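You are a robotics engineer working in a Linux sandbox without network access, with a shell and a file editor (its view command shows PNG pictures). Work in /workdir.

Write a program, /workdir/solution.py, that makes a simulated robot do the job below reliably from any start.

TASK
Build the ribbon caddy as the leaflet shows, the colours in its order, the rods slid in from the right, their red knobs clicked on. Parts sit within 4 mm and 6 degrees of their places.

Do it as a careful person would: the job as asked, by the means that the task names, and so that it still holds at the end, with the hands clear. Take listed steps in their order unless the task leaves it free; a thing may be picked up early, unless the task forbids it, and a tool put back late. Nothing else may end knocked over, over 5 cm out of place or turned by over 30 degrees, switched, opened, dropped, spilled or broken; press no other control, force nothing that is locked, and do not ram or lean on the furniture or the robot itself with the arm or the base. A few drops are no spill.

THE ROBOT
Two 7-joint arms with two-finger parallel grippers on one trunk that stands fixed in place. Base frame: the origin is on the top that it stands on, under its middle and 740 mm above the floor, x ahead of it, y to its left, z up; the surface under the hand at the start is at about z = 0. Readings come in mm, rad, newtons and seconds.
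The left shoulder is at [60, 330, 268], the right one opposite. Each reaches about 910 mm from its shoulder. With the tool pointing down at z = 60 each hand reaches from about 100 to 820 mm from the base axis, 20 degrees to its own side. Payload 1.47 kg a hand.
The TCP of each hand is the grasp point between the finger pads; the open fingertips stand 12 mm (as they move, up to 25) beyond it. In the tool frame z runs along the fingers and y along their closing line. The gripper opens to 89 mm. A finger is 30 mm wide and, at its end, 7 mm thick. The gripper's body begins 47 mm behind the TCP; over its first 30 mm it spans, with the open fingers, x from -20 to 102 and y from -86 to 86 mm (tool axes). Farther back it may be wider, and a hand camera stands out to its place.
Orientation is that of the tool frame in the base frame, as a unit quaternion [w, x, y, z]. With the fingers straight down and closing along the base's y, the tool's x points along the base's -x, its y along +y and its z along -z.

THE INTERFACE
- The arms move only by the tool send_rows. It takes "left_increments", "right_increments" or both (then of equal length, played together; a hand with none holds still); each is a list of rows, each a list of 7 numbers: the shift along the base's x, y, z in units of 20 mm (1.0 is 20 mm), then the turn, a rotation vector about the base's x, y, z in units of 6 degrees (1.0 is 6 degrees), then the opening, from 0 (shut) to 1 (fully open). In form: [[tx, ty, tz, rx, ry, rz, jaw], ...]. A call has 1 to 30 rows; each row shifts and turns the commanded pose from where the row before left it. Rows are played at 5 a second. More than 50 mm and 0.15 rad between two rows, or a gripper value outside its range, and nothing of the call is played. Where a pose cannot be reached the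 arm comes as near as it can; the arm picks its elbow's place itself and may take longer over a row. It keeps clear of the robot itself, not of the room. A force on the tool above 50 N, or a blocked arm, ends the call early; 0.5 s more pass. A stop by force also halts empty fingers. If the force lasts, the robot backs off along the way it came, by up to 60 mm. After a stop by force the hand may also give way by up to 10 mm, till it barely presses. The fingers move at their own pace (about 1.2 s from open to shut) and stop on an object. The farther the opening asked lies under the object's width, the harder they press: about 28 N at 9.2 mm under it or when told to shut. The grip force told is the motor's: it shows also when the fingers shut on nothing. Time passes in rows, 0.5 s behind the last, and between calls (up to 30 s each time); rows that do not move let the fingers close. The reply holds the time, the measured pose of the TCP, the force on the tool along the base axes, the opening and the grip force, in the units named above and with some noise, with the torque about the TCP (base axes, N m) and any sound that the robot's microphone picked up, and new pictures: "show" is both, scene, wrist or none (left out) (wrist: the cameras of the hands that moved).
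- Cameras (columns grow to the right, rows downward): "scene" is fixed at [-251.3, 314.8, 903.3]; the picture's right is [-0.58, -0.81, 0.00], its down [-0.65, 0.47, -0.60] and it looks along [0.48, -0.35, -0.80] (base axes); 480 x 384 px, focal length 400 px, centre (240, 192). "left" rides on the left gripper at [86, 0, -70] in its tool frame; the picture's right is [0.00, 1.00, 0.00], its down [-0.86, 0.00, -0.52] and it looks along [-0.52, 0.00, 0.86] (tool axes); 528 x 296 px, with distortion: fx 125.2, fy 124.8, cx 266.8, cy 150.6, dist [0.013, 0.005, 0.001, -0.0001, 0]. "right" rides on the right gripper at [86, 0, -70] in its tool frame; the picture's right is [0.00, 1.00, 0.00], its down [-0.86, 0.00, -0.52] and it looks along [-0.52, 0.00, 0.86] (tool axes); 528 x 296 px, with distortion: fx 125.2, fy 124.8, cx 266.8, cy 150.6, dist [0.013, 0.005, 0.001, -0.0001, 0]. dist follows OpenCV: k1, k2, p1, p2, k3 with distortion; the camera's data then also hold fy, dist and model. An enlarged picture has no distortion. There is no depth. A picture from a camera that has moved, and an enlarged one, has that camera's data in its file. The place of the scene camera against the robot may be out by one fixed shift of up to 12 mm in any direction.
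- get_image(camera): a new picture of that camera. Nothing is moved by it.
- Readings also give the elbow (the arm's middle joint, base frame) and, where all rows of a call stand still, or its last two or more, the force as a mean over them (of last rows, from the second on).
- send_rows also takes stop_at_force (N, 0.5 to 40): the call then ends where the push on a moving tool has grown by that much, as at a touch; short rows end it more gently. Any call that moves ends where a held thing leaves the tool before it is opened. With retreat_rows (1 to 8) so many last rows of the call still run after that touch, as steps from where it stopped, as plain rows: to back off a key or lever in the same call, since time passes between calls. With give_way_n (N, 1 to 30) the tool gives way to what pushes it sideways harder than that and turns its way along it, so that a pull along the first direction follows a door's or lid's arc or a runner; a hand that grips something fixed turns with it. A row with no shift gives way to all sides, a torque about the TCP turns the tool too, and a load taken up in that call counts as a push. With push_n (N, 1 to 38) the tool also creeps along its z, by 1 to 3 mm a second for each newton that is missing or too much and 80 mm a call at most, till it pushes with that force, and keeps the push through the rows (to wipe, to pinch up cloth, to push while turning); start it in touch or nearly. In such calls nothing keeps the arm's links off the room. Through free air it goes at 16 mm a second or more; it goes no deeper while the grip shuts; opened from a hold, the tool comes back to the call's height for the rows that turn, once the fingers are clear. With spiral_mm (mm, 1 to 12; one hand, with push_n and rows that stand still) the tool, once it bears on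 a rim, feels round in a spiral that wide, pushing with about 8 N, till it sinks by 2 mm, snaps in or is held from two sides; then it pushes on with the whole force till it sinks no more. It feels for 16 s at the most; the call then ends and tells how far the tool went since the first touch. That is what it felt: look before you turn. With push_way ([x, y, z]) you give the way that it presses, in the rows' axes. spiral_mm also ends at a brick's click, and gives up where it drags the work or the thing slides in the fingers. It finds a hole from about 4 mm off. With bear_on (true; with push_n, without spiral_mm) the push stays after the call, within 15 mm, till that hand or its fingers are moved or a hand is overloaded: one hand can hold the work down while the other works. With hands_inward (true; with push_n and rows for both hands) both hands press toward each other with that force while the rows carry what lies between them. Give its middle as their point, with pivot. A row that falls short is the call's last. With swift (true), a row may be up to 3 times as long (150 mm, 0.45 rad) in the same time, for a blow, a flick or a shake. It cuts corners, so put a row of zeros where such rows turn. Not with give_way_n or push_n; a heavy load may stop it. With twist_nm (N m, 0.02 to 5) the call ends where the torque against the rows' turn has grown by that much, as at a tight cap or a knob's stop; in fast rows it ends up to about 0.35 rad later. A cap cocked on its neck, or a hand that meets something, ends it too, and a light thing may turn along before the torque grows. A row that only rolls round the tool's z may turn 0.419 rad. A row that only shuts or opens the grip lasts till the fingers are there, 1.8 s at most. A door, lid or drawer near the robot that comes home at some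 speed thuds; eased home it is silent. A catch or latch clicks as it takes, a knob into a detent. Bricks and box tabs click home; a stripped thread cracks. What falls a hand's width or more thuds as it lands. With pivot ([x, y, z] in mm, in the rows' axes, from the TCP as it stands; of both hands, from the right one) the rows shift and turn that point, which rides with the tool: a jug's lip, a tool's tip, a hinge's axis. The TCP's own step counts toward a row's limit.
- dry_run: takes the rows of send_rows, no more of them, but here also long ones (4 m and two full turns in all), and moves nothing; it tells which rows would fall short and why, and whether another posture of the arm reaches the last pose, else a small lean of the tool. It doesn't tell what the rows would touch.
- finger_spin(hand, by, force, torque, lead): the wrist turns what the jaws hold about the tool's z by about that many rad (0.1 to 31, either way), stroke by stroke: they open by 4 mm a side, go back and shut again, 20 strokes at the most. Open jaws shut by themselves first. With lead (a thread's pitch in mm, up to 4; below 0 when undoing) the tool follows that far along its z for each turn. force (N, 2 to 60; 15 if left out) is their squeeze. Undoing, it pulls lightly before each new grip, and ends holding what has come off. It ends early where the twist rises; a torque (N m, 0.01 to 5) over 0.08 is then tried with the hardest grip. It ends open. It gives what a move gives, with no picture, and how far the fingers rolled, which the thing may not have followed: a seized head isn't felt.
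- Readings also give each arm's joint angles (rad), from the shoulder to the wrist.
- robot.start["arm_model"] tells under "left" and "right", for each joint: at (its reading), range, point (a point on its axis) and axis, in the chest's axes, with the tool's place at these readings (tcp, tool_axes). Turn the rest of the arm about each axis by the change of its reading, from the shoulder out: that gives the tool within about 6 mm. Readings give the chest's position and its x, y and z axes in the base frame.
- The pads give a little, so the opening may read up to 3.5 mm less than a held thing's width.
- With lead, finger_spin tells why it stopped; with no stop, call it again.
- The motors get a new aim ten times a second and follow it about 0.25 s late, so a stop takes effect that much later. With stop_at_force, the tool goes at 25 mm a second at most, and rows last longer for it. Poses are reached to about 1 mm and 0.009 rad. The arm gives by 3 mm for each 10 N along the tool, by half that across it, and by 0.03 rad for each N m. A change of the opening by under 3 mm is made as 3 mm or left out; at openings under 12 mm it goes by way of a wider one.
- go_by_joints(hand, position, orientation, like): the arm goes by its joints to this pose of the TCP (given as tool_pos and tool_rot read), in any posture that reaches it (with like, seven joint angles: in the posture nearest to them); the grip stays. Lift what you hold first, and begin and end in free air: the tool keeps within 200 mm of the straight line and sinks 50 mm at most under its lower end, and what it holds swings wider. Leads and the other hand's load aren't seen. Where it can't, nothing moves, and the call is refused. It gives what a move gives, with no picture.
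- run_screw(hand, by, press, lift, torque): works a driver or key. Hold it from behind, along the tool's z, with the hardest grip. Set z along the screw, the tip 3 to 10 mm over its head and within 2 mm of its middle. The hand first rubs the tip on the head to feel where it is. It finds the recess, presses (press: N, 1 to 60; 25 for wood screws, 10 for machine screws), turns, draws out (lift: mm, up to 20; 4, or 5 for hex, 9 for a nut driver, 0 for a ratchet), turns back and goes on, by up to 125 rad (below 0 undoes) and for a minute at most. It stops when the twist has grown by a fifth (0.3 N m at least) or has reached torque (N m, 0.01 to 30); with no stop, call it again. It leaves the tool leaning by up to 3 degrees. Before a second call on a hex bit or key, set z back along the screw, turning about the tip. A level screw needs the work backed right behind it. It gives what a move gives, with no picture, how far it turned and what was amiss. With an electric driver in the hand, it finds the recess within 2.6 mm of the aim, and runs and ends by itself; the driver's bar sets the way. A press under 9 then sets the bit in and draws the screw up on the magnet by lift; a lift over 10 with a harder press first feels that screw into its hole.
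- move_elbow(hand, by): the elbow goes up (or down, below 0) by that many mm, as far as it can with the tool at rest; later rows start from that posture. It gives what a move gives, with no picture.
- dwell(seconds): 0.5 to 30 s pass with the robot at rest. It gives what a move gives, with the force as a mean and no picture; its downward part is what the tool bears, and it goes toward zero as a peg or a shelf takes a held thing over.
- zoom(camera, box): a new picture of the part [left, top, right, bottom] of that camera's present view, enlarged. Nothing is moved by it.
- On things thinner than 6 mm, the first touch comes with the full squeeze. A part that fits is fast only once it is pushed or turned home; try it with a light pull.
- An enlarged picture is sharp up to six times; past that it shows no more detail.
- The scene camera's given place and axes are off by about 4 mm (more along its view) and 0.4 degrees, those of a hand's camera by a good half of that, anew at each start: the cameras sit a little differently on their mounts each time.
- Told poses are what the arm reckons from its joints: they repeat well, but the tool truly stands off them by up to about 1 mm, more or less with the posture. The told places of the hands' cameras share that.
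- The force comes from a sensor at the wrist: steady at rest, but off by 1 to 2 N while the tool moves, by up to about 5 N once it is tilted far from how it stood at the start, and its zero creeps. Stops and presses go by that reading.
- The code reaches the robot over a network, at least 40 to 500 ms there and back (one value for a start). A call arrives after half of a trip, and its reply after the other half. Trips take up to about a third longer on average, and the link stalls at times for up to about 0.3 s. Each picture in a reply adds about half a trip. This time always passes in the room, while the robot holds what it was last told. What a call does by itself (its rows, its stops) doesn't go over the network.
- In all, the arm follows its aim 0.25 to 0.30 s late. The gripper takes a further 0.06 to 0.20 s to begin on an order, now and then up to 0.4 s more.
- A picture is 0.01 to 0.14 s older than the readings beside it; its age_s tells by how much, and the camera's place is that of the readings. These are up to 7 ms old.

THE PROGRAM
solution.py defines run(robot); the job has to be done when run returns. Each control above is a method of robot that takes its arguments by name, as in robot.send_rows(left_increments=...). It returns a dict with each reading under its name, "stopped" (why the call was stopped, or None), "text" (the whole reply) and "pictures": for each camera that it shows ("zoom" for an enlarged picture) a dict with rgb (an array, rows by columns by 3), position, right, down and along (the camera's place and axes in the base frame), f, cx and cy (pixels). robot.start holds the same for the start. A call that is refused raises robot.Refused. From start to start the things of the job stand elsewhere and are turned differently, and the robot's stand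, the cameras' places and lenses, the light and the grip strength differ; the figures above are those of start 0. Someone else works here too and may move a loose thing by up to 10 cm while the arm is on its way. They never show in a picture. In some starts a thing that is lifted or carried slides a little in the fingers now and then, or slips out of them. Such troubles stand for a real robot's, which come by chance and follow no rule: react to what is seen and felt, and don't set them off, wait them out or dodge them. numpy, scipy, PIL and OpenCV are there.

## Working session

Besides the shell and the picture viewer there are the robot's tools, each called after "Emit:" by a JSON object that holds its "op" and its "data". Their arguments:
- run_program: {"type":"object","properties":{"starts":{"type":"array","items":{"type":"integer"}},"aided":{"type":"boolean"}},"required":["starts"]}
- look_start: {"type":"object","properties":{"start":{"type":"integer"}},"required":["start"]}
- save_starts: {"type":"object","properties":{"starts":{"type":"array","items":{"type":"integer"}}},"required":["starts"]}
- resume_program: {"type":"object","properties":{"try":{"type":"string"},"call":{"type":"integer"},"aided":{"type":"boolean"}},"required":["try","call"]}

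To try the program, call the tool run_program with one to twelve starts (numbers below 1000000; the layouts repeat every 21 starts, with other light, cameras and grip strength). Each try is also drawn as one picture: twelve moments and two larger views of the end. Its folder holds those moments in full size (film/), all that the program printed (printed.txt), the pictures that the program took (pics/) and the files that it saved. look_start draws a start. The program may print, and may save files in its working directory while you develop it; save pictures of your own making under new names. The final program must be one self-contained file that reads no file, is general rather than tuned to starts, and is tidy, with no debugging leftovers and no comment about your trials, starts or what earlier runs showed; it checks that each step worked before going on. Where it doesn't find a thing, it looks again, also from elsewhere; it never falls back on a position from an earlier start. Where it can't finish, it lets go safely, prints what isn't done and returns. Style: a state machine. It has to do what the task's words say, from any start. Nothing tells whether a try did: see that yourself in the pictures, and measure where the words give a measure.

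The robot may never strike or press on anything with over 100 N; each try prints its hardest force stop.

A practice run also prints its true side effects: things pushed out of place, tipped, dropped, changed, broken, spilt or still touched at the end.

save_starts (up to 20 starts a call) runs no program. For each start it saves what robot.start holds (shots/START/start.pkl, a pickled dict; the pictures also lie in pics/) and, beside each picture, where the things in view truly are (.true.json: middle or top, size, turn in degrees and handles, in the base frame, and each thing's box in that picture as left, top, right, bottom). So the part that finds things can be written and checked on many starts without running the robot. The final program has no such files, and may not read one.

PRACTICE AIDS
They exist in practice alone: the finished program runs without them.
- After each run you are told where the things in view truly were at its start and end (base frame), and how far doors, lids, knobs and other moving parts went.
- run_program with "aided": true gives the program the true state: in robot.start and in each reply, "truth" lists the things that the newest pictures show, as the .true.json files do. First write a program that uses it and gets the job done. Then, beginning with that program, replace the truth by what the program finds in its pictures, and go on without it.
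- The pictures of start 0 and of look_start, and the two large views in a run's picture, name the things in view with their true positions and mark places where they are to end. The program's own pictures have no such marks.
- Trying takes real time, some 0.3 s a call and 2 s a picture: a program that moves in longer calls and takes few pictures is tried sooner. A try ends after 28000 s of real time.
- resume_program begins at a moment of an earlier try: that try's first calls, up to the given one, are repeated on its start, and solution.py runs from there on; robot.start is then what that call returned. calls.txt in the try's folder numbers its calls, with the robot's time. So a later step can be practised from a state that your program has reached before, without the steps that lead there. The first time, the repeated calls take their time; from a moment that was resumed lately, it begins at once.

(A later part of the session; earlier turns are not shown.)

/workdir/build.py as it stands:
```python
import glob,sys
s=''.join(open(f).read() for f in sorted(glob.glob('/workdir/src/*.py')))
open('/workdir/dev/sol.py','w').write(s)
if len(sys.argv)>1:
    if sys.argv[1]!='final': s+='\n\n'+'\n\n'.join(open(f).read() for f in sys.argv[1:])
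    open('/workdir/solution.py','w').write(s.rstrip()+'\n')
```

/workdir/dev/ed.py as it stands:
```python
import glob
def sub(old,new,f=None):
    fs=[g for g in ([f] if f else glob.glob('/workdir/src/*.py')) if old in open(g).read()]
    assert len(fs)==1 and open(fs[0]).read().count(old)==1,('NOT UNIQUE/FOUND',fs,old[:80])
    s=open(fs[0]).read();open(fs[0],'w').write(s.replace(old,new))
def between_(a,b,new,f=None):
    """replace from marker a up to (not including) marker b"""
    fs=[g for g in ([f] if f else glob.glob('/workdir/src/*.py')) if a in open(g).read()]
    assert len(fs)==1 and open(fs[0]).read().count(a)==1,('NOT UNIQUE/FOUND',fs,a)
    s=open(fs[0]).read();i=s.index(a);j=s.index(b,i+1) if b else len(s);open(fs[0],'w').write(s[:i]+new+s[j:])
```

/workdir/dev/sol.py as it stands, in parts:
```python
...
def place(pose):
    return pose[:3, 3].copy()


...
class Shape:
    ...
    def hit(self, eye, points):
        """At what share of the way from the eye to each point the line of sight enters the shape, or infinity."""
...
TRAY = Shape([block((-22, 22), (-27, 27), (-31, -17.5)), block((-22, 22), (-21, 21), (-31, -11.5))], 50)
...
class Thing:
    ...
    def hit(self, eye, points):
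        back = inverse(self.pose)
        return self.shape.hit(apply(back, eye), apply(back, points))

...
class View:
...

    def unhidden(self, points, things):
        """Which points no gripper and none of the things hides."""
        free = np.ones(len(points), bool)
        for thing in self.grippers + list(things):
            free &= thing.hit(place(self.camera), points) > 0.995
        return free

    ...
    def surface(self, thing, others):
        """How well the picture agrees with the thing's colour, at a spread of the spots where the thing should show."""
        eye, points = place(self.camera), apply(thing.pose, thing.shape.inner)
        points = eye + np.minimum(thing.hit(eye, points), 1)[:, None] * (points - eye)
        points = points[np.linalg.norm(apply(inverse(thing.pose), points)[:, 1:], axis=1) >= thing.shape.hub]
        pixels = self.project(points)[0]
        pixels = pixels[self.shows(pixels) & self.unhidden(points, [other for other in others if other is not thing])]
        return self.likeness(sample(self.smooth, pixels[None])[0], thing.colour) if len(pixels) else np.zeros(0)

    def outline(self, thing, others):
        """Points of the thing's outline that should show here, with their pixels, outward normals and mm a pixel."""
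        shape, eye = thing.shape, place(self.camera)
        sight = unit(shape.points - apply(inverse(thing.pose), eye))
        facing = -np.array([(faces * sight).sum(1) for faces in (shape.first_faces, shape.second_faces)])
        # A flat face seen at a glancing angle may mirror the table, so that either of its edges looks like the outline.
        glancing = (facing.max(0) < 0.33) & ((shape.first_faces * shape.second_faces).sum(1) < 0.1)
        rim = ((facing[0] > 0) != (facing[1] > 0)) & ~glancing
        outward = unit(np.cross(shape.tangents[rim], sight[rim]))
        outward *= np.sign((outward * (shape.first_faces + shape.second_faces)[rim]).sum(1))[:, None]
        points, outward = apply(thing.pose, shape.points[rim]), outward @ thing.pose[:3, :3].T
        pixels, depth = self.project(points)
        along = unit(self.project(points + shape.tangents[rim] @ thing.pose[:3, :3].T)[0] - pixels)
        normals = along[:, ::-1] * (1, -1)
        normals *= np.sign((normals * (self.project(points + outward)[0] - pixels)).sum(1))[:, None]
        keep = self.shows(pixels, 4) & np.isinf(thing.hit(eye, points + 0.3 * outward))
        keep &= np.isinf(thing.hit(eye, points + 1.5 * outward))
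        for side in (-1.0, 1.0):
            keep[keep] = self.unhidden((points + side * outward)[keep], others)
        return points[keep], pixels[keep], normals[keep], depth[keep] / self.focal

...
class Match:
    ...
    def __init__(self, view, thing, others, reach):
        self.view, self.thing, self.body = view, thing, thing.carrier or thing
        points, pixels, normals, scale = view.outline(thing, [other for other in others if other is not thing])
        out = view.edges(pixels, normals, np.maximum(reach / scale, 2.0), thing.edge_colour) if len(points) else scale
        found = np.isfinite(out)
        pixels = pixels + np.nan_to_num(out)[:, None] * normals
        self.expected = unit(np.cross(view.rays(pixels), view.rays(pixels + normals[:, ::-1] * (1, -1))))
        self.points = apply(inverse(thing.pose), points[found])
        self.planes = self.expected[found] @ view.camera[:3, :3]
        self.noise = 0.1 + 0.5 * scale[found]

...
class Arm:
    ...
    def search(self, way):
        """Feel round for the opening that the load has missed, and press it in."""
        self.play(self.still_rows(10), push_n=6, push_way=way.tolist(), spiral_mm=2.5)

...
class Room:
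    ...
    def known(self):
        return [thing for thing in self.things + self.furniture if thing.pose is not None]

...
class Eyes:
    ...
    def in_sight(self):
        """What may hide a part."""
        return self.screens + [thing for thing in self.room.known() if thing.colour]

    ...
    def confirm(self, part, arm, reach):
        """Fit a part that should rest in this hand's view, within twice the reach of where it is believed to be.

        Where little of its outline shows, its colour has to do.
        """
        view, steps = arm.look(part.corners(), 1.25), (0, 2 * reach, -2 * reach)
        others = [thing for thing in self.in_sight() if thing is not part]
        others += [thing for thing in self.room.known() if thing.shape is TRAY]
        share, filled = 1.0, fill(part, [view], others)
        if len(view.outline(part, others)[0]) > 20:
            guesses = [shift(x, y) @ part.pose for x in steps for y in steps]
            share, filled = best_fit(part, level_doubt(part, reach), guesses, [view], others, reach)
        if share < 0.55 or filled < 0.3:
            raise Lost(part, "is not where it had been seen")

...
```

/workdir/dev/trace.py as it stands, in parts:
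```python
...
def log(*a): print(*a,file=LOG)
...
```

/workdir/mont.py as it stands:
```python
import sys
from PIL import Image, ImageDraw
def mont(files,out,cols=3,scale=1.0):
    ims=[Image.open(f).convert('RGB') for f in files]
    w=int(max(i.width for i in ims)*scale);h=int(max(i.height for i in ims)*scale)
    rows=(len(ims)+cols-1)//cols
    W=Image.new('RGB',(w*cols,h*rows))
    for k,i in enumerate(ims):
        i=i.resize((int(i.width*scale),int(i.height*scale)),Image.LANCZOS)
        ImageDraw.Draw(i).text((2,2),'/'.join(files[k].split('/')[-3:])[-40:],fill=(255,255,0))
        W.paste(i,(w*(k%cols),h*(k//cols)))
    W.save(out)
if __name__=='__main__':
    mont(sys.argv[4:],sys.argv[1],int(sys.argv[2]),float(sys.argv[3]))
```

View /tmp/m.png

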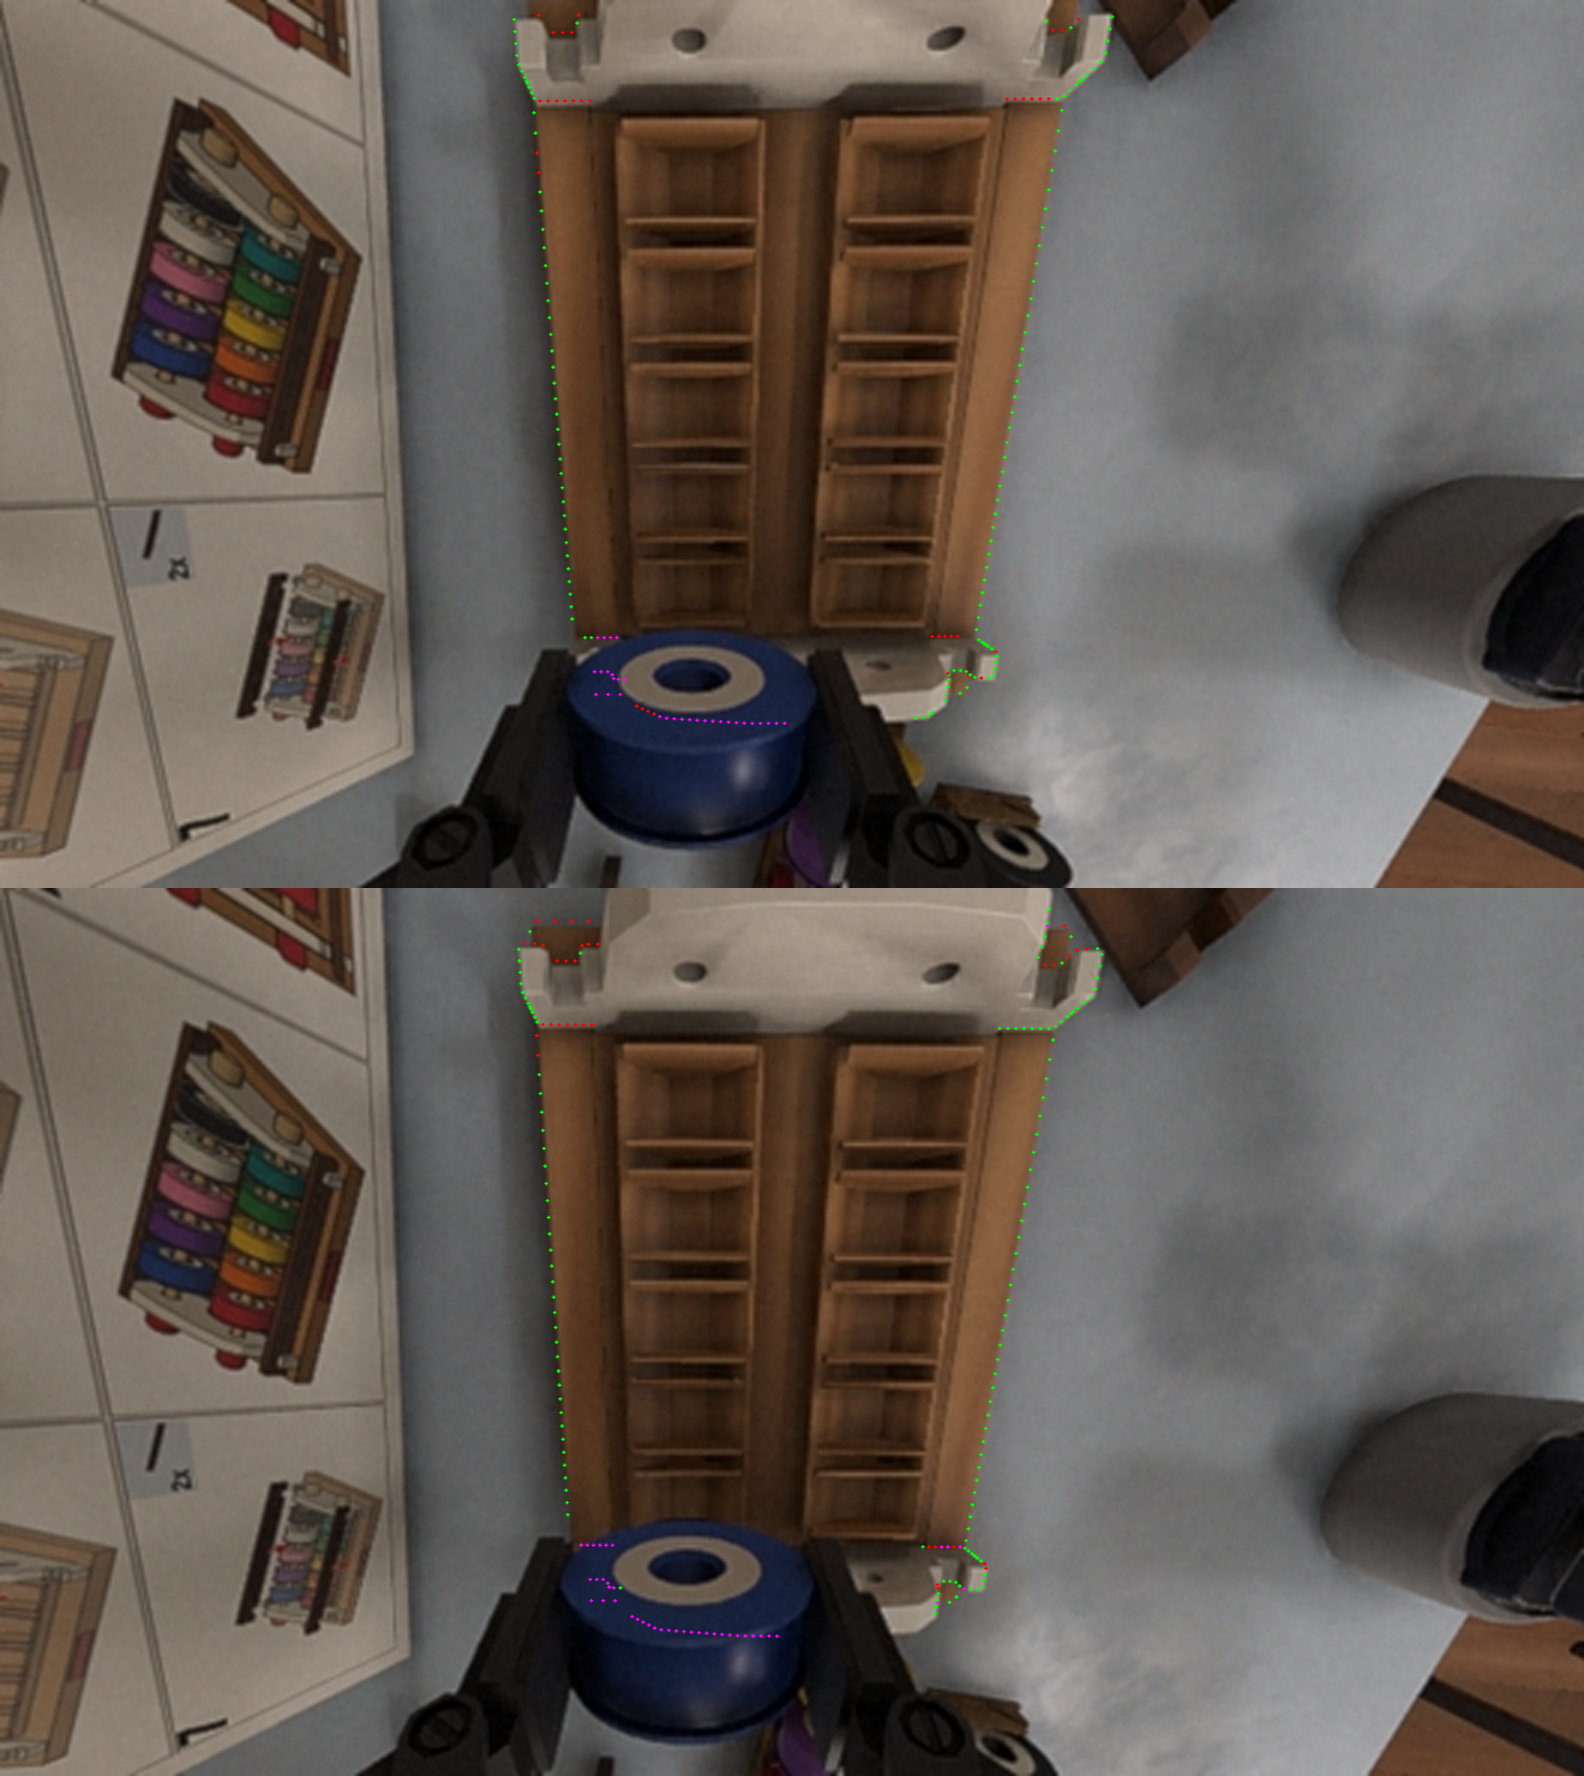

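```bash
cd /workdir && python3 - <<'E'
exec(open('/workdir/dev/ed.py').read())
sub("""        others = [thing for thing in self.in_sight() if thing is not part]
        others += [thing for thing in self.room.known() if thing.shape is TRAY]
""","""        others = self.in_sight() + [thing for thing in self.room.known() if thing.shape is TRAY]
""")
sub("""    def unhidden(self, points, things):
        \"\"\"Which points no gripper and none of the things hides.\"\"\"
        free = np.ones(len(points), bool)
        for thing in self.grippers + list(things):
            free &= thing.hit(place(self.camera), points) > 0.995
""","""    def unhidden(self, points, things, owner=None):
        \"\"\"Which points no gripper and none of the things hides, leaving aside the one that they lie on.\"\"\"
        free = np.ones(len(points), bool)
        for thing in (*self.grippers, *things):
            if thing is not owner:
                free &= thing.hit(place(self.camera), points) > 0.995
""")
sub("self.unhidden(points, [other for other in others if other is not thing])]","self.unhidden(points, others, thing)]")
sub("self.unhidden((points + side * outward)[keep], others)","self.unhidden((points + side * outward)[keep], others, thing)")
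sub("view.outline(thing, [other for other in others if other is not thing])","view.outline(thing, others)")
E
python3 build.py dev/trace.py
grep -v REFUSED runs/037_start21/log.txt | awk '/right panel/{f=1} f' | head -24 | cut -c1-200; python3 mont.py /tmp/m.png 3 0.6 runs/037_start21/d01[6789].jpg runs/037_start21/d02[12].jpg
```

```text
  PLAN end panel [ 256. -435.   40.] -> right panel [ 314. -249.   11.] right grip 2 slant 15/15 [-0.49 -0.33  0.    2.86 -0.    0.87 -0.  ] [ 0.26 -0.19  0.    2.72  0.09  0.87  0.2 ]
[130 254s] APPROACH
   confirm end panel 1.00 fill 1.00 [-0.63  0.81  0.03  0.    0.   -0.22] d 13
   confirm end panel 1.00 fill 1.00 [ 0.07 -0.3   0.   -0.   -0.   -0.06] d 14
[135 261s] GRASP
   feel right 8 N short 0.2 off [ 0.53 -0.06 -0.27 -0.33  0.04  0.19] F [0.2 0.8 0.3] w 28.1
   confirm end panel 0.94 fill 0.98 [-0.47  0.08 -0.04 -0.   -0.    0.06] d 15
[140 271s] CARRY
[141 272s] ALIGN
   confirm base 0.99 fill 0.99 [0.71 0.23 0.1  0.   0.   0.  ] d 16
   feel right 6 N short 0.4 off [ 0.44  0.75 -0.58  0.24  0.2  -0.23] F [ 0.3  0.6 -0.4] w 11.9
   measure base 0.96 [-0.73  0.49  0.7  -0.02  0.1   0.06] part 0.98 fill 1.00 [-0.03  0.8  -0.09 -0.1  -0.06 -0.06] rel [109.81  -0.46  43.96] d [17, 18]
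[147 280s] LOWER
   feel right 5 N short 8.6 off [-1.97  0.48 -8.35 -0.1  -0.3   0.07] F [ 0.2  0.8 -0.3] w 11.9
   TEXT 153 send_rows  ['the right tool went since the first touch: [-5.1, -3.3, -0.4]']
   TEXT 155 send_rows  ['the right tool went since the first touch: [-10.0, 1.7, -0.7]']
[158 327s] VERIFY
   measure base 0.33 [ 0.81 -0.41 -1.67 -0.03 -0.18 -1.51] part 0.34 fill 0.59 [-0.89  0.7  -0.11  0.59  4.33 -2.14] rel [107.27   3.95  13.22] d [19, 20]
   measure base 0.82 [ 4.9  -3.49  0.93 -0.05  0.11 -5.45] part 0.37 fill 0.86 [-0.17 -4.01 -2.66 -4.49 -0.35 -1.95] rel [103.5    9.33   8.61] d [21, 22]
  !! VERIFY the end panel does not sit in its seat
   truth end panel [-11.61  -4.57   4.04] -7.0 0
[167 338s] RECOVER
[167 338s] SURVEY
[212 391s] FIND_PARTS
```

View /tmp/m.png

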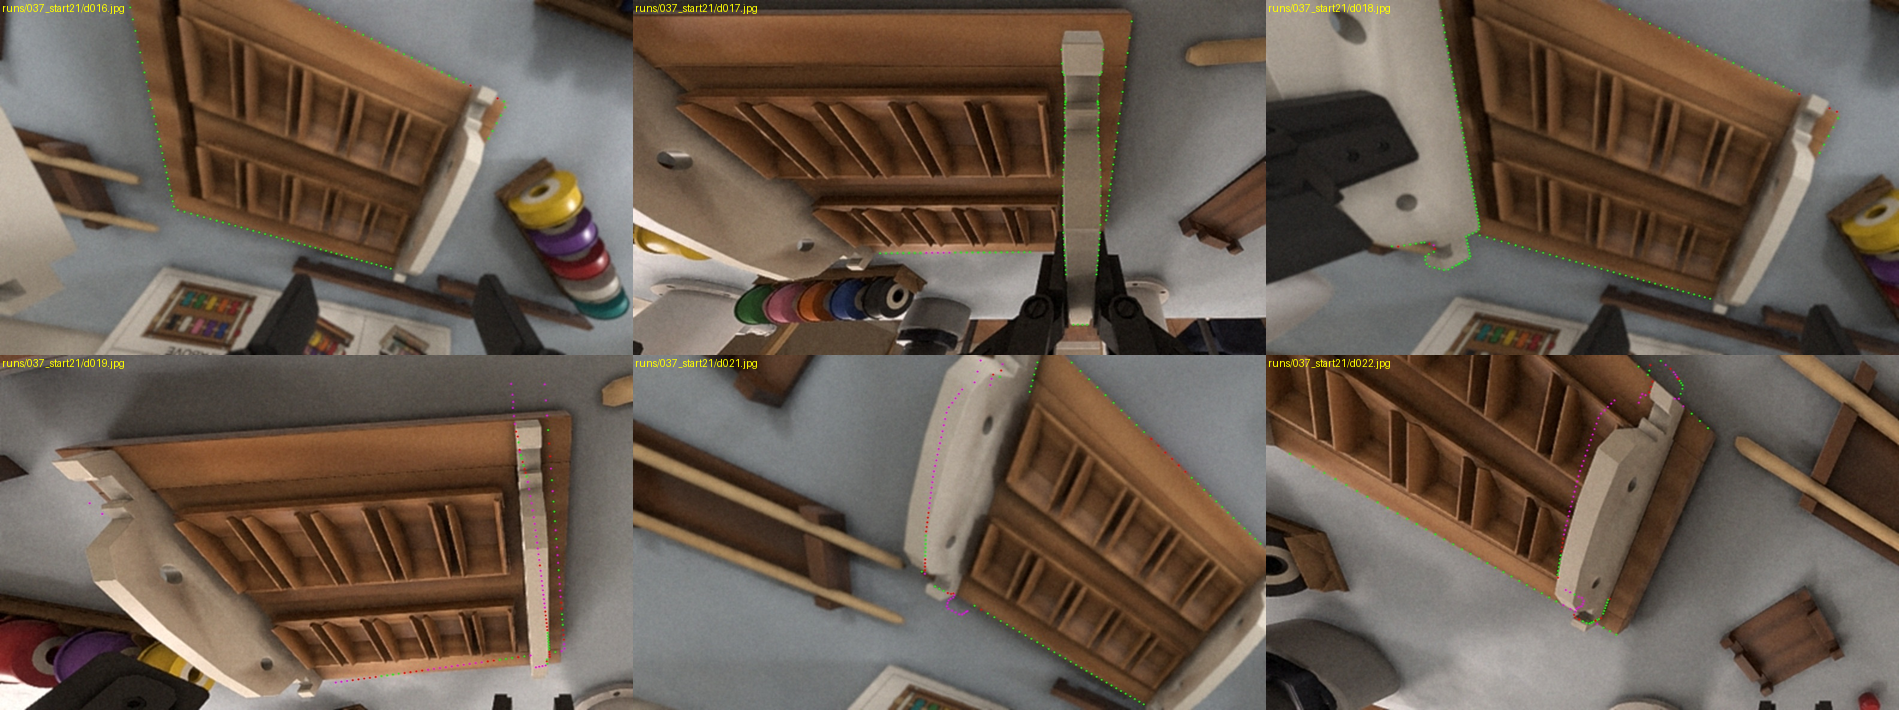

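```bash
cd /workdir && grep -v REFUSED runs/037_start53/log.txt | awk '/-> front bar/{f=1} f' | head -26 | cut -c1-220; echo; grep -v REFUSED runs/037_start53/log.txt | grep -B7 'base slipped' | cut -c1-220; echo;  grep -v REFUSED runs/037_start33/log.txt | grep -B5 -A3 'LOWER the\|knob slipped' | cut -c1-220; grep 'find knob' runs/037_start33/log.txt | head; grep 'find slotted' runs/037_start26/log.txt | head
```

```text
  PLAN slotted bar [481. 372.  11.] -> front bar [144.  10.  28.] left grip 3 slant 15/15 [-0.24  0.27  0.    2.31  0.39  0.69 -2.23] [ 1.32 -0.33  0.    3.02  0.28  0.21 -0.49]
[1068 1914s] APPROACH
   confirm slotted bar 1.00 fill 0.93 [ 0.22 -1.31  0.28  0.    0.   -0.16] d 169
   confirm slotted bar 1.00 fill 0.89 [ 0.26 -0.38  0.32  0.    0.    0.05] d 170
[1073 1923s] GRASP
   feel left 8 N short 0.4 off [-0.12  0.36 -0.45  0.07 -0.53 -0.21] F [ 0.1 -1.  -0.1] w 23.9
   confirm slotted bar 1.00 fill 0.80 [ 0.01 -0.16 -0.01  0.    0.   -0.08] d 171
[1078 1933s] CARRY
[1082 1941s] ALIGN
   confirm base 0.79 fill 0.60 [-0.59  0.76  0.16  0.   -0.   -0.05] d 172
   feel left 6 N short 0.3 off [-0.42 -0.35 -0.38 -0.08 -0.04  0.02] F [ 0.2 -1.2 -0.5] w 9.9
   slide search cpu 3 [-0.72  0.08  1.06 -0.04  0.73  0.04]
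   measure base 0.87 [ 1.33 -0.67  0.56 -0.07 -0.05  0.02] part 0.85 fill 0.59 [ 1.04 -0.1   0.62 -0.02 -0.07  0.05] rel [ -0.84 -79.92  74.09] d [173, 174]
   cpu 5
[1089 1951s] LOWER
   feel left 5 N short 14.0 off [  4.49  -0.17 -13.29  -0.19  -0.18   0.29] F [-0.5 -1.3  0.4] w 9.9
   TEXT 1095 send_rows stopped in row 10 (left hand): it sank and bears again, or is held from two sides; the commanded pose is now the measured one ['the left tool went since the first touch: [-3.2, 1.7, -4.5]']
   TEXT 1097 send_rows  ['the left tool went since the first touch: [-2.0, 1.3, -0.8]']
   TEXT 1099 send_rows  ['the left tool went since the first touch: [-3.4, -2.2, -0.4]']
[1102 2017s] VERIFY
   measure base 0.74 [-1.04 -3.61 -0.35  0.09 -0.03  1.6 ] part 0.26 fill 0.28 [ 0.56  2.24 -0.04 -0.45 -0.8   1.32] rel [ -0.45 -74.11  28.43] d [175, 176]
   measure base 0.82 [-1.42 -0.47 -0.37 -0.09  0.02 -0.03] part 0.40 fill 0.57 [-0.11 -1.1   0.33  0.04  2.24  1.1 ] rel [  1.34 -80.67  28.58] d [177, 178]
  !! VERIFY the slotted bar does not sit in its seat
   truth slotted bar [-4.71  0.74  3.64] -89.0 2
[1110 2025s] RECOVER
[1110 2025s] SURVEY

[79 150s] APPROACH
   confirm base 1.00 fill 0.98 [-0.37 -0.63 -0.05  0.   -0.    0.07] d 1
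   confirm base 1.00 fill 0.99 [ 0.23  0.    0.03  0.   -0.    0.  ] d 2
[85 190s] GRASP
   feel right 8 N short 0.9 off [-0.48 -0.01 -0.94 -0.24 -0.08 -0.34] F [0.2 0.  0.4] w 62.1
   confirm base 1.00 fill 0.98 [-0.   -0.05  0.06 -0.   -0.    0.01] d 3
   TEXT 90 send_rows stopped in row 5 (right hand): the held thing left the tool; the commanded pose is now the measured one []
  !! GRASP the base slipped out of the fingers
--
[149 288s] APPROACH
   confirm base 1.00 fill 0.95 [-0.23 -1.22 -0.31  0.    0.   -0.14] d 4
   confirm base 1.00 fill 0.93 [-0.04 -0.59 -0.09  0.    0.   -0.05] d 5
[157 325s] GRASP
   feel left 8 N short -0.2 off [ 0.21 -0.73  0.21 -0.    0.   -0.03] F [-0.1 -0.3  0. ] w 62.1
   confirm base 0.94 fill 0.88 [ 0.01 -0.31 -0.12  0.   -0.    0.03] d 6
   TEXT 162 send_rows stopped in row 8 (left hand): the held thing left the tool; the commanded pose is now the measured one ['heard: thud']
  !! GRASP the base slipped out of the fingers

[145 296s] LOWER
   feel left 5 N short 16.1 off [ -0.03  -0.38 -16.11   0.17   0.13  -0.1 ] F [ 0.  -0.7  0.4] w 12.0
   TEXT 152 send_rows  ['the left tool went since the first touch: [1.0, 1.0, -0.3]']
   TEXT 154 send_rows  ['the left tool went since the first touch: [-3.3, -1.7, -0.4]']
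   TEXT 156 send_rows  ['the left tool went since the first touch: [1.6, 1.3, -0.4]']
  !! LOWER the end panel stopped 11 mm short
[157 360s] RECOVER
[159 364s] CHOOSE
[159 364s] CARRY
[160 365s] ALIGN
   confirm base 0.91 fill 0.98 [-7.82  0.33 -0.02  0.   -0.   -0.35] d 19
   feel left 6 N short -0.3 off [ 0.2  -0.12  0.29 -0.29  0.02 -0.33] F [ 0.3 -0.4 -0.4] w 12.0
   measure base 0.69 [-0.61  0.42 -0.23 -0.06 -0.02  0.03] part 1.00 fill 1.00 [ 0.01  0.24  0.46 -0.02 -0.   -0.  ] rel [117.74  -0.21  45.45] d [20, 21]
[166 372s] LOWER
  !! LOWER the left hand could not reach its aim
[168 375s] RECOVER
[170 380s] CHOOSE
[170 380s] CARRY
[171 384s] ALIGN
   confirm base 0.87 fill 0.91 [-2.32 -0.64  0.    0.    0.   -0.08] d 22
   feel left 6 N short 0.0 off [ 0.09 -0.05 -0.04 -0.04  0.    0.18] F [ 0.1 -0.4 -0.2] w 12.0
   measure base 0.67 [-2.44  0.03  0.74  0.    0.09  0.03] part 1.00 fill 1.00 [ 0.13  0.02  2.86  0.11 -0.1   0.08] rel [113.42   0.6   40.88] d [23, 24]
[177 391s] LOWER
  !! LOWER the left hand could not reach its aim
[179 394s] RECOVER
[181 398s] CHOOSE
[181 398s] CARRY
--
   confirm knob 1.00 fill 0.67 [ 0.02  0.63 -0.43 -0.19 -0.    0.  ] d 164
[712 1363s] GRASP
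   feel left 8 N short 0.4 off [-0.35  0.65 -0.32 -0.13 -0.11  0.24] F [-1.4 -0.7 -0.5] w 38.0
   confirm knob 0.68 fill 0.70 [-0.37  0.19 -0.03  0.02  0.    0.  ] d 165
   TEXT 717 send_rows stopped in row 7 (left hand): the held thing left the tool; the commanded pose is now the measured one []
  !! GRASP the knob slipped out of the fingers
[717 1373s] RECOVER
[717 1373s] SURVEY
[762 1427s] FIND_PARTS
   find knob 14 0.84 [ 295. -454.   11.] s0 | 0.82 [ 156. -286.   11.] s0
   find knob 14 0.82 [ 156. -286.   11.] s0 | 0.07 [342. 287.  11.] s0
   find knob 14 0.87 [481. -38.  11.] s0
   find knob 2 0.73 [481. -37.  12.] s1
   find knob 4 0.77 [482. -39.  12.] s1
   find slotted bar 14 0.96 [471. 360.  12.] s0 | 0.96 [442. 340.  12.] s0
   find slotted bar 14 0.96 [442. 340.  12.] s0 | 0.35 [-69. 412.  12.] s0
```

```bash
cd /workdir && grep -v REFUSED runs/037_start33/log.txt | awk '/right panel/{f=1} f' | head -14 | cut -c1-220;  python3 mont.py /tmp/m.png 2 0.9 runs/037_start53/d17[3478].jpg runs/037_start33/d01[78].jpg
```

```text
  PLAN end panel [ 288. -284.   40.] -> right panel [ 285. -119.   12.] left grip 0 slant 0/0 [1.21 0.81 0.   1.33 0.   1.   1.33] [ 1.11  0.33  0.    2.11 -0.    0.7   1.1 ]
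[125 258s] APPROACH
   confirm end panel 1.00 fill 1.00 [ 0.66 -0.38  0.01  0.    0.   -0.3 ] d 13
   confirm end panel 1.00 fill 1.00 [ 0.05  0.11 -0.05  0.    0.   -0.03] d 14
[133 274s] GRASP
   feel left 8 N short -0.1 off [-0.33  0.18  0.05  0.1   0.24  0.04] F [ 0.3 -0.1  0.5] w 28.0
   confirm end panel 1.00 fill 0.99 [ 0.08 -0.28 -0.07  0.    0.    0.06] d 15
[138 284s] CARRY
[139 286s] ALIGN
   confirm base 0.90 fill 0.97 [-14.35  -0.43   0.02  -0.    -0.    -0.13] d 16
   feel left 6 N short 0.2 off [ 0.24 -0.   -0.15 -0.26  0.11 -0.15] F [ 0.2 -0.1 -0.4] w 12.0
   measure base 0.69 [-0.08  0.42  0.19 -0.07  0.11  0.05] part 1.00 fill 1.00 [ 0.    0.3  -0.   -0.02 -0.   -0.02] rel [123.46   0.98  44.52] d [17, 18]
[145 296s] LOWER
   feel left 5 N short 16.1 off [ -0.03  -0.38 -16.11   0.17   0.13  -0.1 ] F [ 0.  -0.7  0.4] w 12.0
```

View /tmp/m.png

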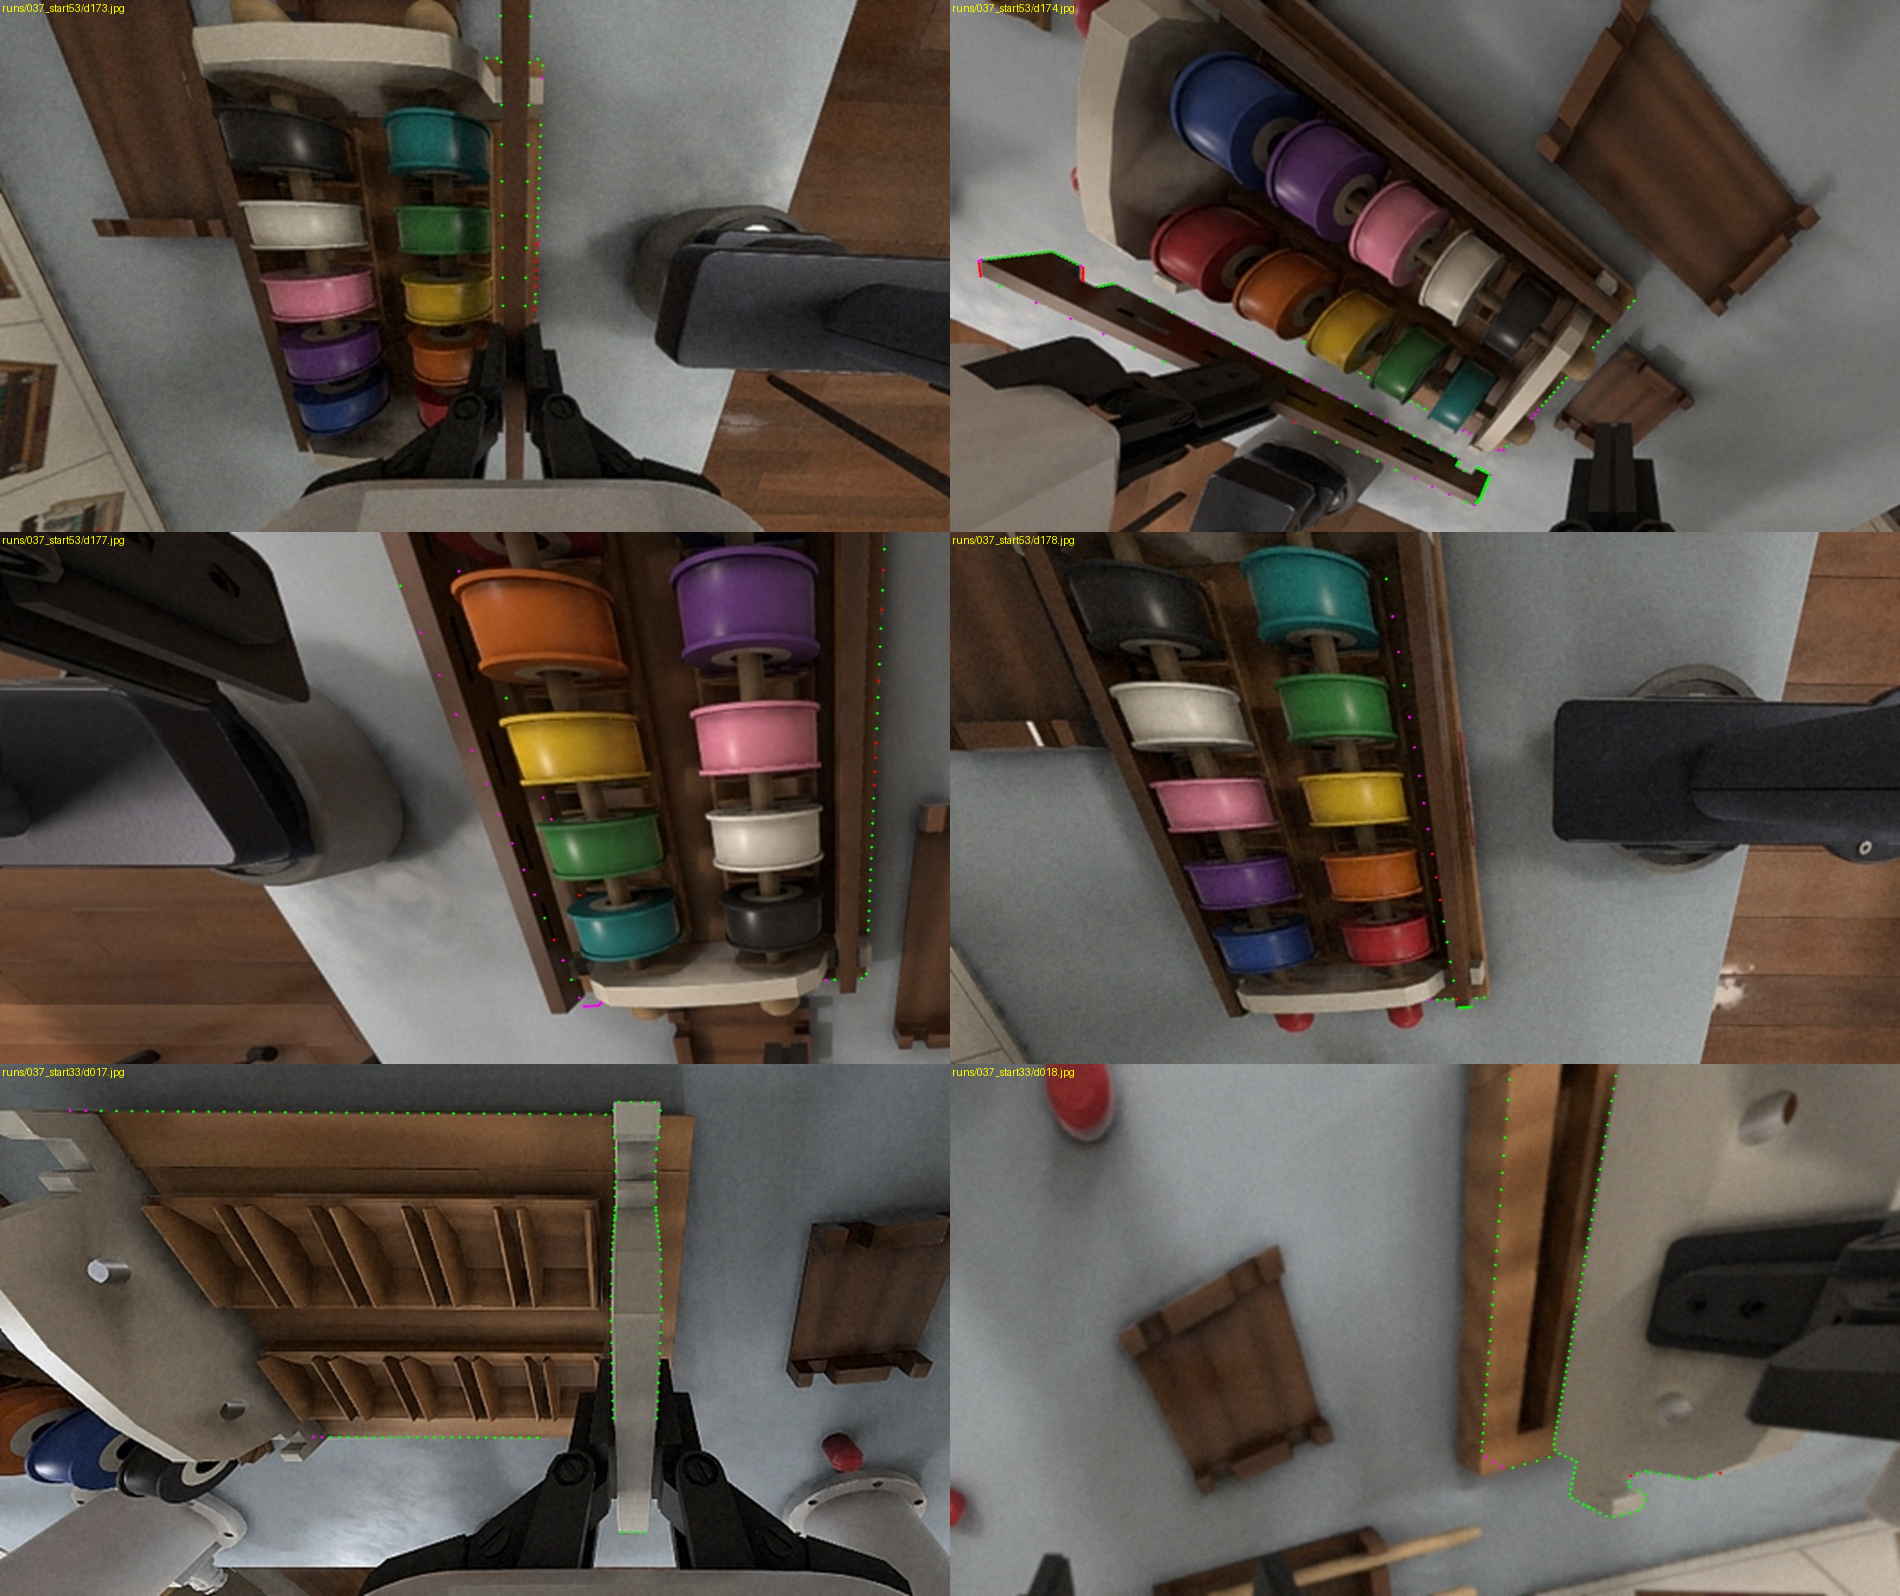

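```bash
cd /workdir && cat > dev/lowstat.py <<'E'
import glob,re,sys,collections
S=collections.defaultdict(list)
for f in sorted(glob.glob('/workdir/runs/'+sys.argv[1]+'_*/log.txt')):
    L=[l for l in open(f) if 'REFUSED' not in l];kind=None
    for i,l in enumerate(L):
        m=re.match(r'  PLAN (.*?) \[',l)
        if m: kind=m[1].split()[-1]
        if re.search(r'\] LOWER',l):
            m=re.search(r'short (-?[\d.]+)',L[i+1])
            if not m: continue
            S[kind].append(float(m[1])-4)
            k=i+2;T=[]
            while not L[k].startswith('['): T.append(L[k]);k+=1
            if T:
                cb=[x for x in L[i-6:i] if 'confirm base' in x]
                print(f[14:-8],kind,'%.1f'%(float(m[1])-4),[re.sub(r'.*touch: ','',t).strip()[:-2] if 'touch' in t else t.strip()[:50] for t in T],'|',cb and cb[-1][30:50],'|',[x.strip()[8:42] for x in L[k+1:k+4] if 'measure' in x or '!!' in x])
import numpy as np
for k,v in S.items(): print(k,len(v),np.percentile(v,[0,10,50,90,95,100]).round(1))
E
python3 dev/lowstat.py '03[0-7]' | cut -c1-260
```

```text
031_start22 panel 10.7 ['[-5.4, -4.1, -0.5]'] |  [-0.02  0.34 -0.08  | ['base 0.99 [ 3.89 -2.07  0.12 -0.02']
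031_start23 bar 13.1 ['[-0.1, 0.0, -12.7]'] |  [-0.13  0.27  0.7   | ['base 0.98 [ 0.49  0.18 -0.42  0.02']
031_start37 panel 9.9 ['[-0.4, 0.5, -9.1]'] |  [-0.02 -0.57  0.01  | ['base 0.97 [ 0.23 -0.28 -0.22 -0.01']
031_start37 bar 10.5 ['[0.6, 0.4, -0.3]'] |  [-0.88 -1.37 -0.12  | ['base 0.86 [ 1.18  0.1   0.15  0.05']
031_start37 bar 13.8 ['[-0.5, 1.7, -7.9]', '[1.7, -0.1, -5.1]'] |  [-1.01  0.36  0.07  | ['base 0.96 [-0.25  0.6   0.11 -0.02']
033_start39 bar 13.3 ['[0.0, -0.3, -6.2]'] |  [ 1.35 -0.11  0.08  | ['base 0.98 [ 0.12  0.19  0.2  -0.04']
033_start40 panel 10.9 ['[-0.7, -2.9, 0.1]'] |  [ 0.04  0.66  0.    | ['base 0.99 [ 1.69 -0.3  -0.1   0.02']
033_start43 bar 11.3 ['[-2.0, 1.5, 0.0]'] |  [ 0.73 -0.87  0.5   | ['base 0.85 [-1.22 -0.87  0.22 -0.02']
033_start48 panel 11.0 ['[-1.4, 2.7, -0.3]'] |  [-0.3  -0.28  0.65  | ['base 1.00 [-2.6   0.5  -0.09  0.06']
033_start51 panel 9.9 ['[-0.1, -1.1, 0.0]'] |  [-0.05 -0.14  0.08  | ['base 0.96 [ 0.87  0.28  0.15 -0.01']
033_start51 bar 11.7 ['[-1.1, 1.8, -0.3]'] |  [ 0.01 -0.83  0.75  | ['base 0.90 [-1.72 -1.72 -0.37  0.  ']
033_start53 bar 6.6 ['[0.6, 0.6, -0.6]'] |  [ 1.56  3.47  0.75  | ['base 0.91 [-0.76  1.2  -0.25 -0.  ']
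033_start53 bar 11.0 ['[-2.2, 0.1, -5.9]'] |  [-0.25  0.76 -0.1   | ['base 0.90 [ 0.23 -0.3   0.18  0.05']
037_start21 panel 4.6 ['[-5.1, -3.3, -0.4]', '[-10.0, 1.7, -0.7]'] |  [0.71 0.23 0.1  0.  | ['base 0.33 [ 0.81 -0.41 -1.67 -0.03', 'base 0.82 [ 4.9  -3.49  0.93 -0.05', 'Y the end panel does not sit in it']
037_start26 reel 15.5 ['[-1.9, 1.9, 0.0]', '[-4.2, -2.0, 0.0]', '[2.1, 1.6, -0.1]', '!! LOWER the purple reel stopped 16 mm short'] |  [-11.73   0.88  -0. | []
037_start26 reel 15.5 ['[1.0, 2.3, 0.0]', '[3.1, 1.3, 0.0]', '[0.7, 1.0, -0.1]', '!! LOWER the purple reel stopped 15 mm short'] |  [ 0.68  0.21  0.04  | []
037_start26 reel 16.5 ['[0.9, -1.4, 0.0]', '[1.5, -1.5, 0.0]', '[3.5, -0.5, 0.0]', '!! LOWER the black reel stopped 16 mm short'] |  [ 8.56 -0.81  0.02  | []
037_start26 bar 7.4 ['[-1.6, 0.2, -5.9]'] |  [ 0.59 -0.2   0.66  | ['base 0.93 [-0.35  0.09 -0.19 -0.01']
037_start33 panel 12.1 ['[1.0, 1.0, -0.3]', '[-3.3, -1.7, -0.4]', '[1.6, 1.3, -0.4]', '!! LOWER the end panel stopped 11 mm short'] |  [-14.35  -0.43   0. | []
037_start34 reel 14.8 ['[3.2, -0.6, 0.0]', '[0.4, -1.5, 0.0]', '[-0.7, -4.3, -15.4]'] |  [-12.85  -0.19  -0. | ['base 0.46 [ 4.17 -0.09  0.08 -0.04', 'base 0.19 [-3.21  0.5   0.3   0.02', 'Y the blue reel does not sit in it']
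037_start34 reel 6.9 ['[-0.8, 0.2, -11.5]'] |  [ 0.5  -0.05 -0.04  | ['base 0.99 [ 0.15 -0.13  0.05  0.01']
037_start34 bar 12.0 ['[0.1, 2.0, -8.2]', '[1.5, -1.0, -3.7]'] |  [ 0.24 -0.04  0.2   | ['base 0.96 [ 0.34  0.14  0.12  0.01']
037_start35 reel 15.8 ['[-5.1, -0.4, 0.0]', '[-2.7, 0.1, 0.0]', '[-6.0, -4.0, 0.0]', '!! LOWER the purple reel stopped 15 mm short'] |  [-11.42   0.15  -0. | []
037_start35 reel 15.8 ['[-1.2, -2.5, 0.1]', '[0.3, -5.4, -13.3]'] |  [ 0.65  0.08 -0.    | ['base 0.64 [-1.19  0.25 -0.54 -0.03', 'base 0.25 [ 3.93 -0.2   0.25  0.05', 'Y the purple reel does not sit in ']
037_start36 bar 12.1 ['[-0.8, 4.5, -0.4]'] |  [-0.17 -0.67 -0.3   | ['base 0.94 [-2.55 -0.84  0.4  -0.02']
037_start38 bar 7.8 ['[1.0, 1.5, -7.0]'] |  [-0.28 -0.21  0.6   | ['base 0.97 [-0.1   0.57 -0.61 -0.  ']
037_start48 reel 15.8 ['[-1.7, -3.5, 1.4]', '[1.3, -2.1, 0.0]', '[0.9, -5.6, -14.3]'] |  [-11.05   0.09  -0. | ['base 0.66 [ 2.08  0.36 -0.91 -0.05', 'base 0.21 [4.53 0.38 0.44 0.12 0.0', 'Y the purple reel does not sit in ']
037_start53 bar 7.9 ['[-1.4, 4.1, -0.7]'] |  [ 1.66  4.49  0.55  | ['base 0.90 [-1.81 -0.79 -0.19  0.04']
037_start53 bar 10.0 ['[-3.2, 1.7, -4.5]', '[-2.0, 1.3, -0.8]', '[-3.4, -2.2, -0.4]'] |  [-0.59  0.76  0.16  | ['base 0.74 [-1.04 -3.61 -0.35  0.09', 'base 0.82 [-1.42 -0.47 -0.37 -0.09', 'Y the slotted bar does not sit in ']
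panel 51 [ 0.   0.4  0.7  9.9 10.8 12.1]
reel 210 [-4.  -0.4  0.5  1.3  2.  16.5]
bar 29 [-0.1  0.1  1.2 12.3 13.2 13.8]
```

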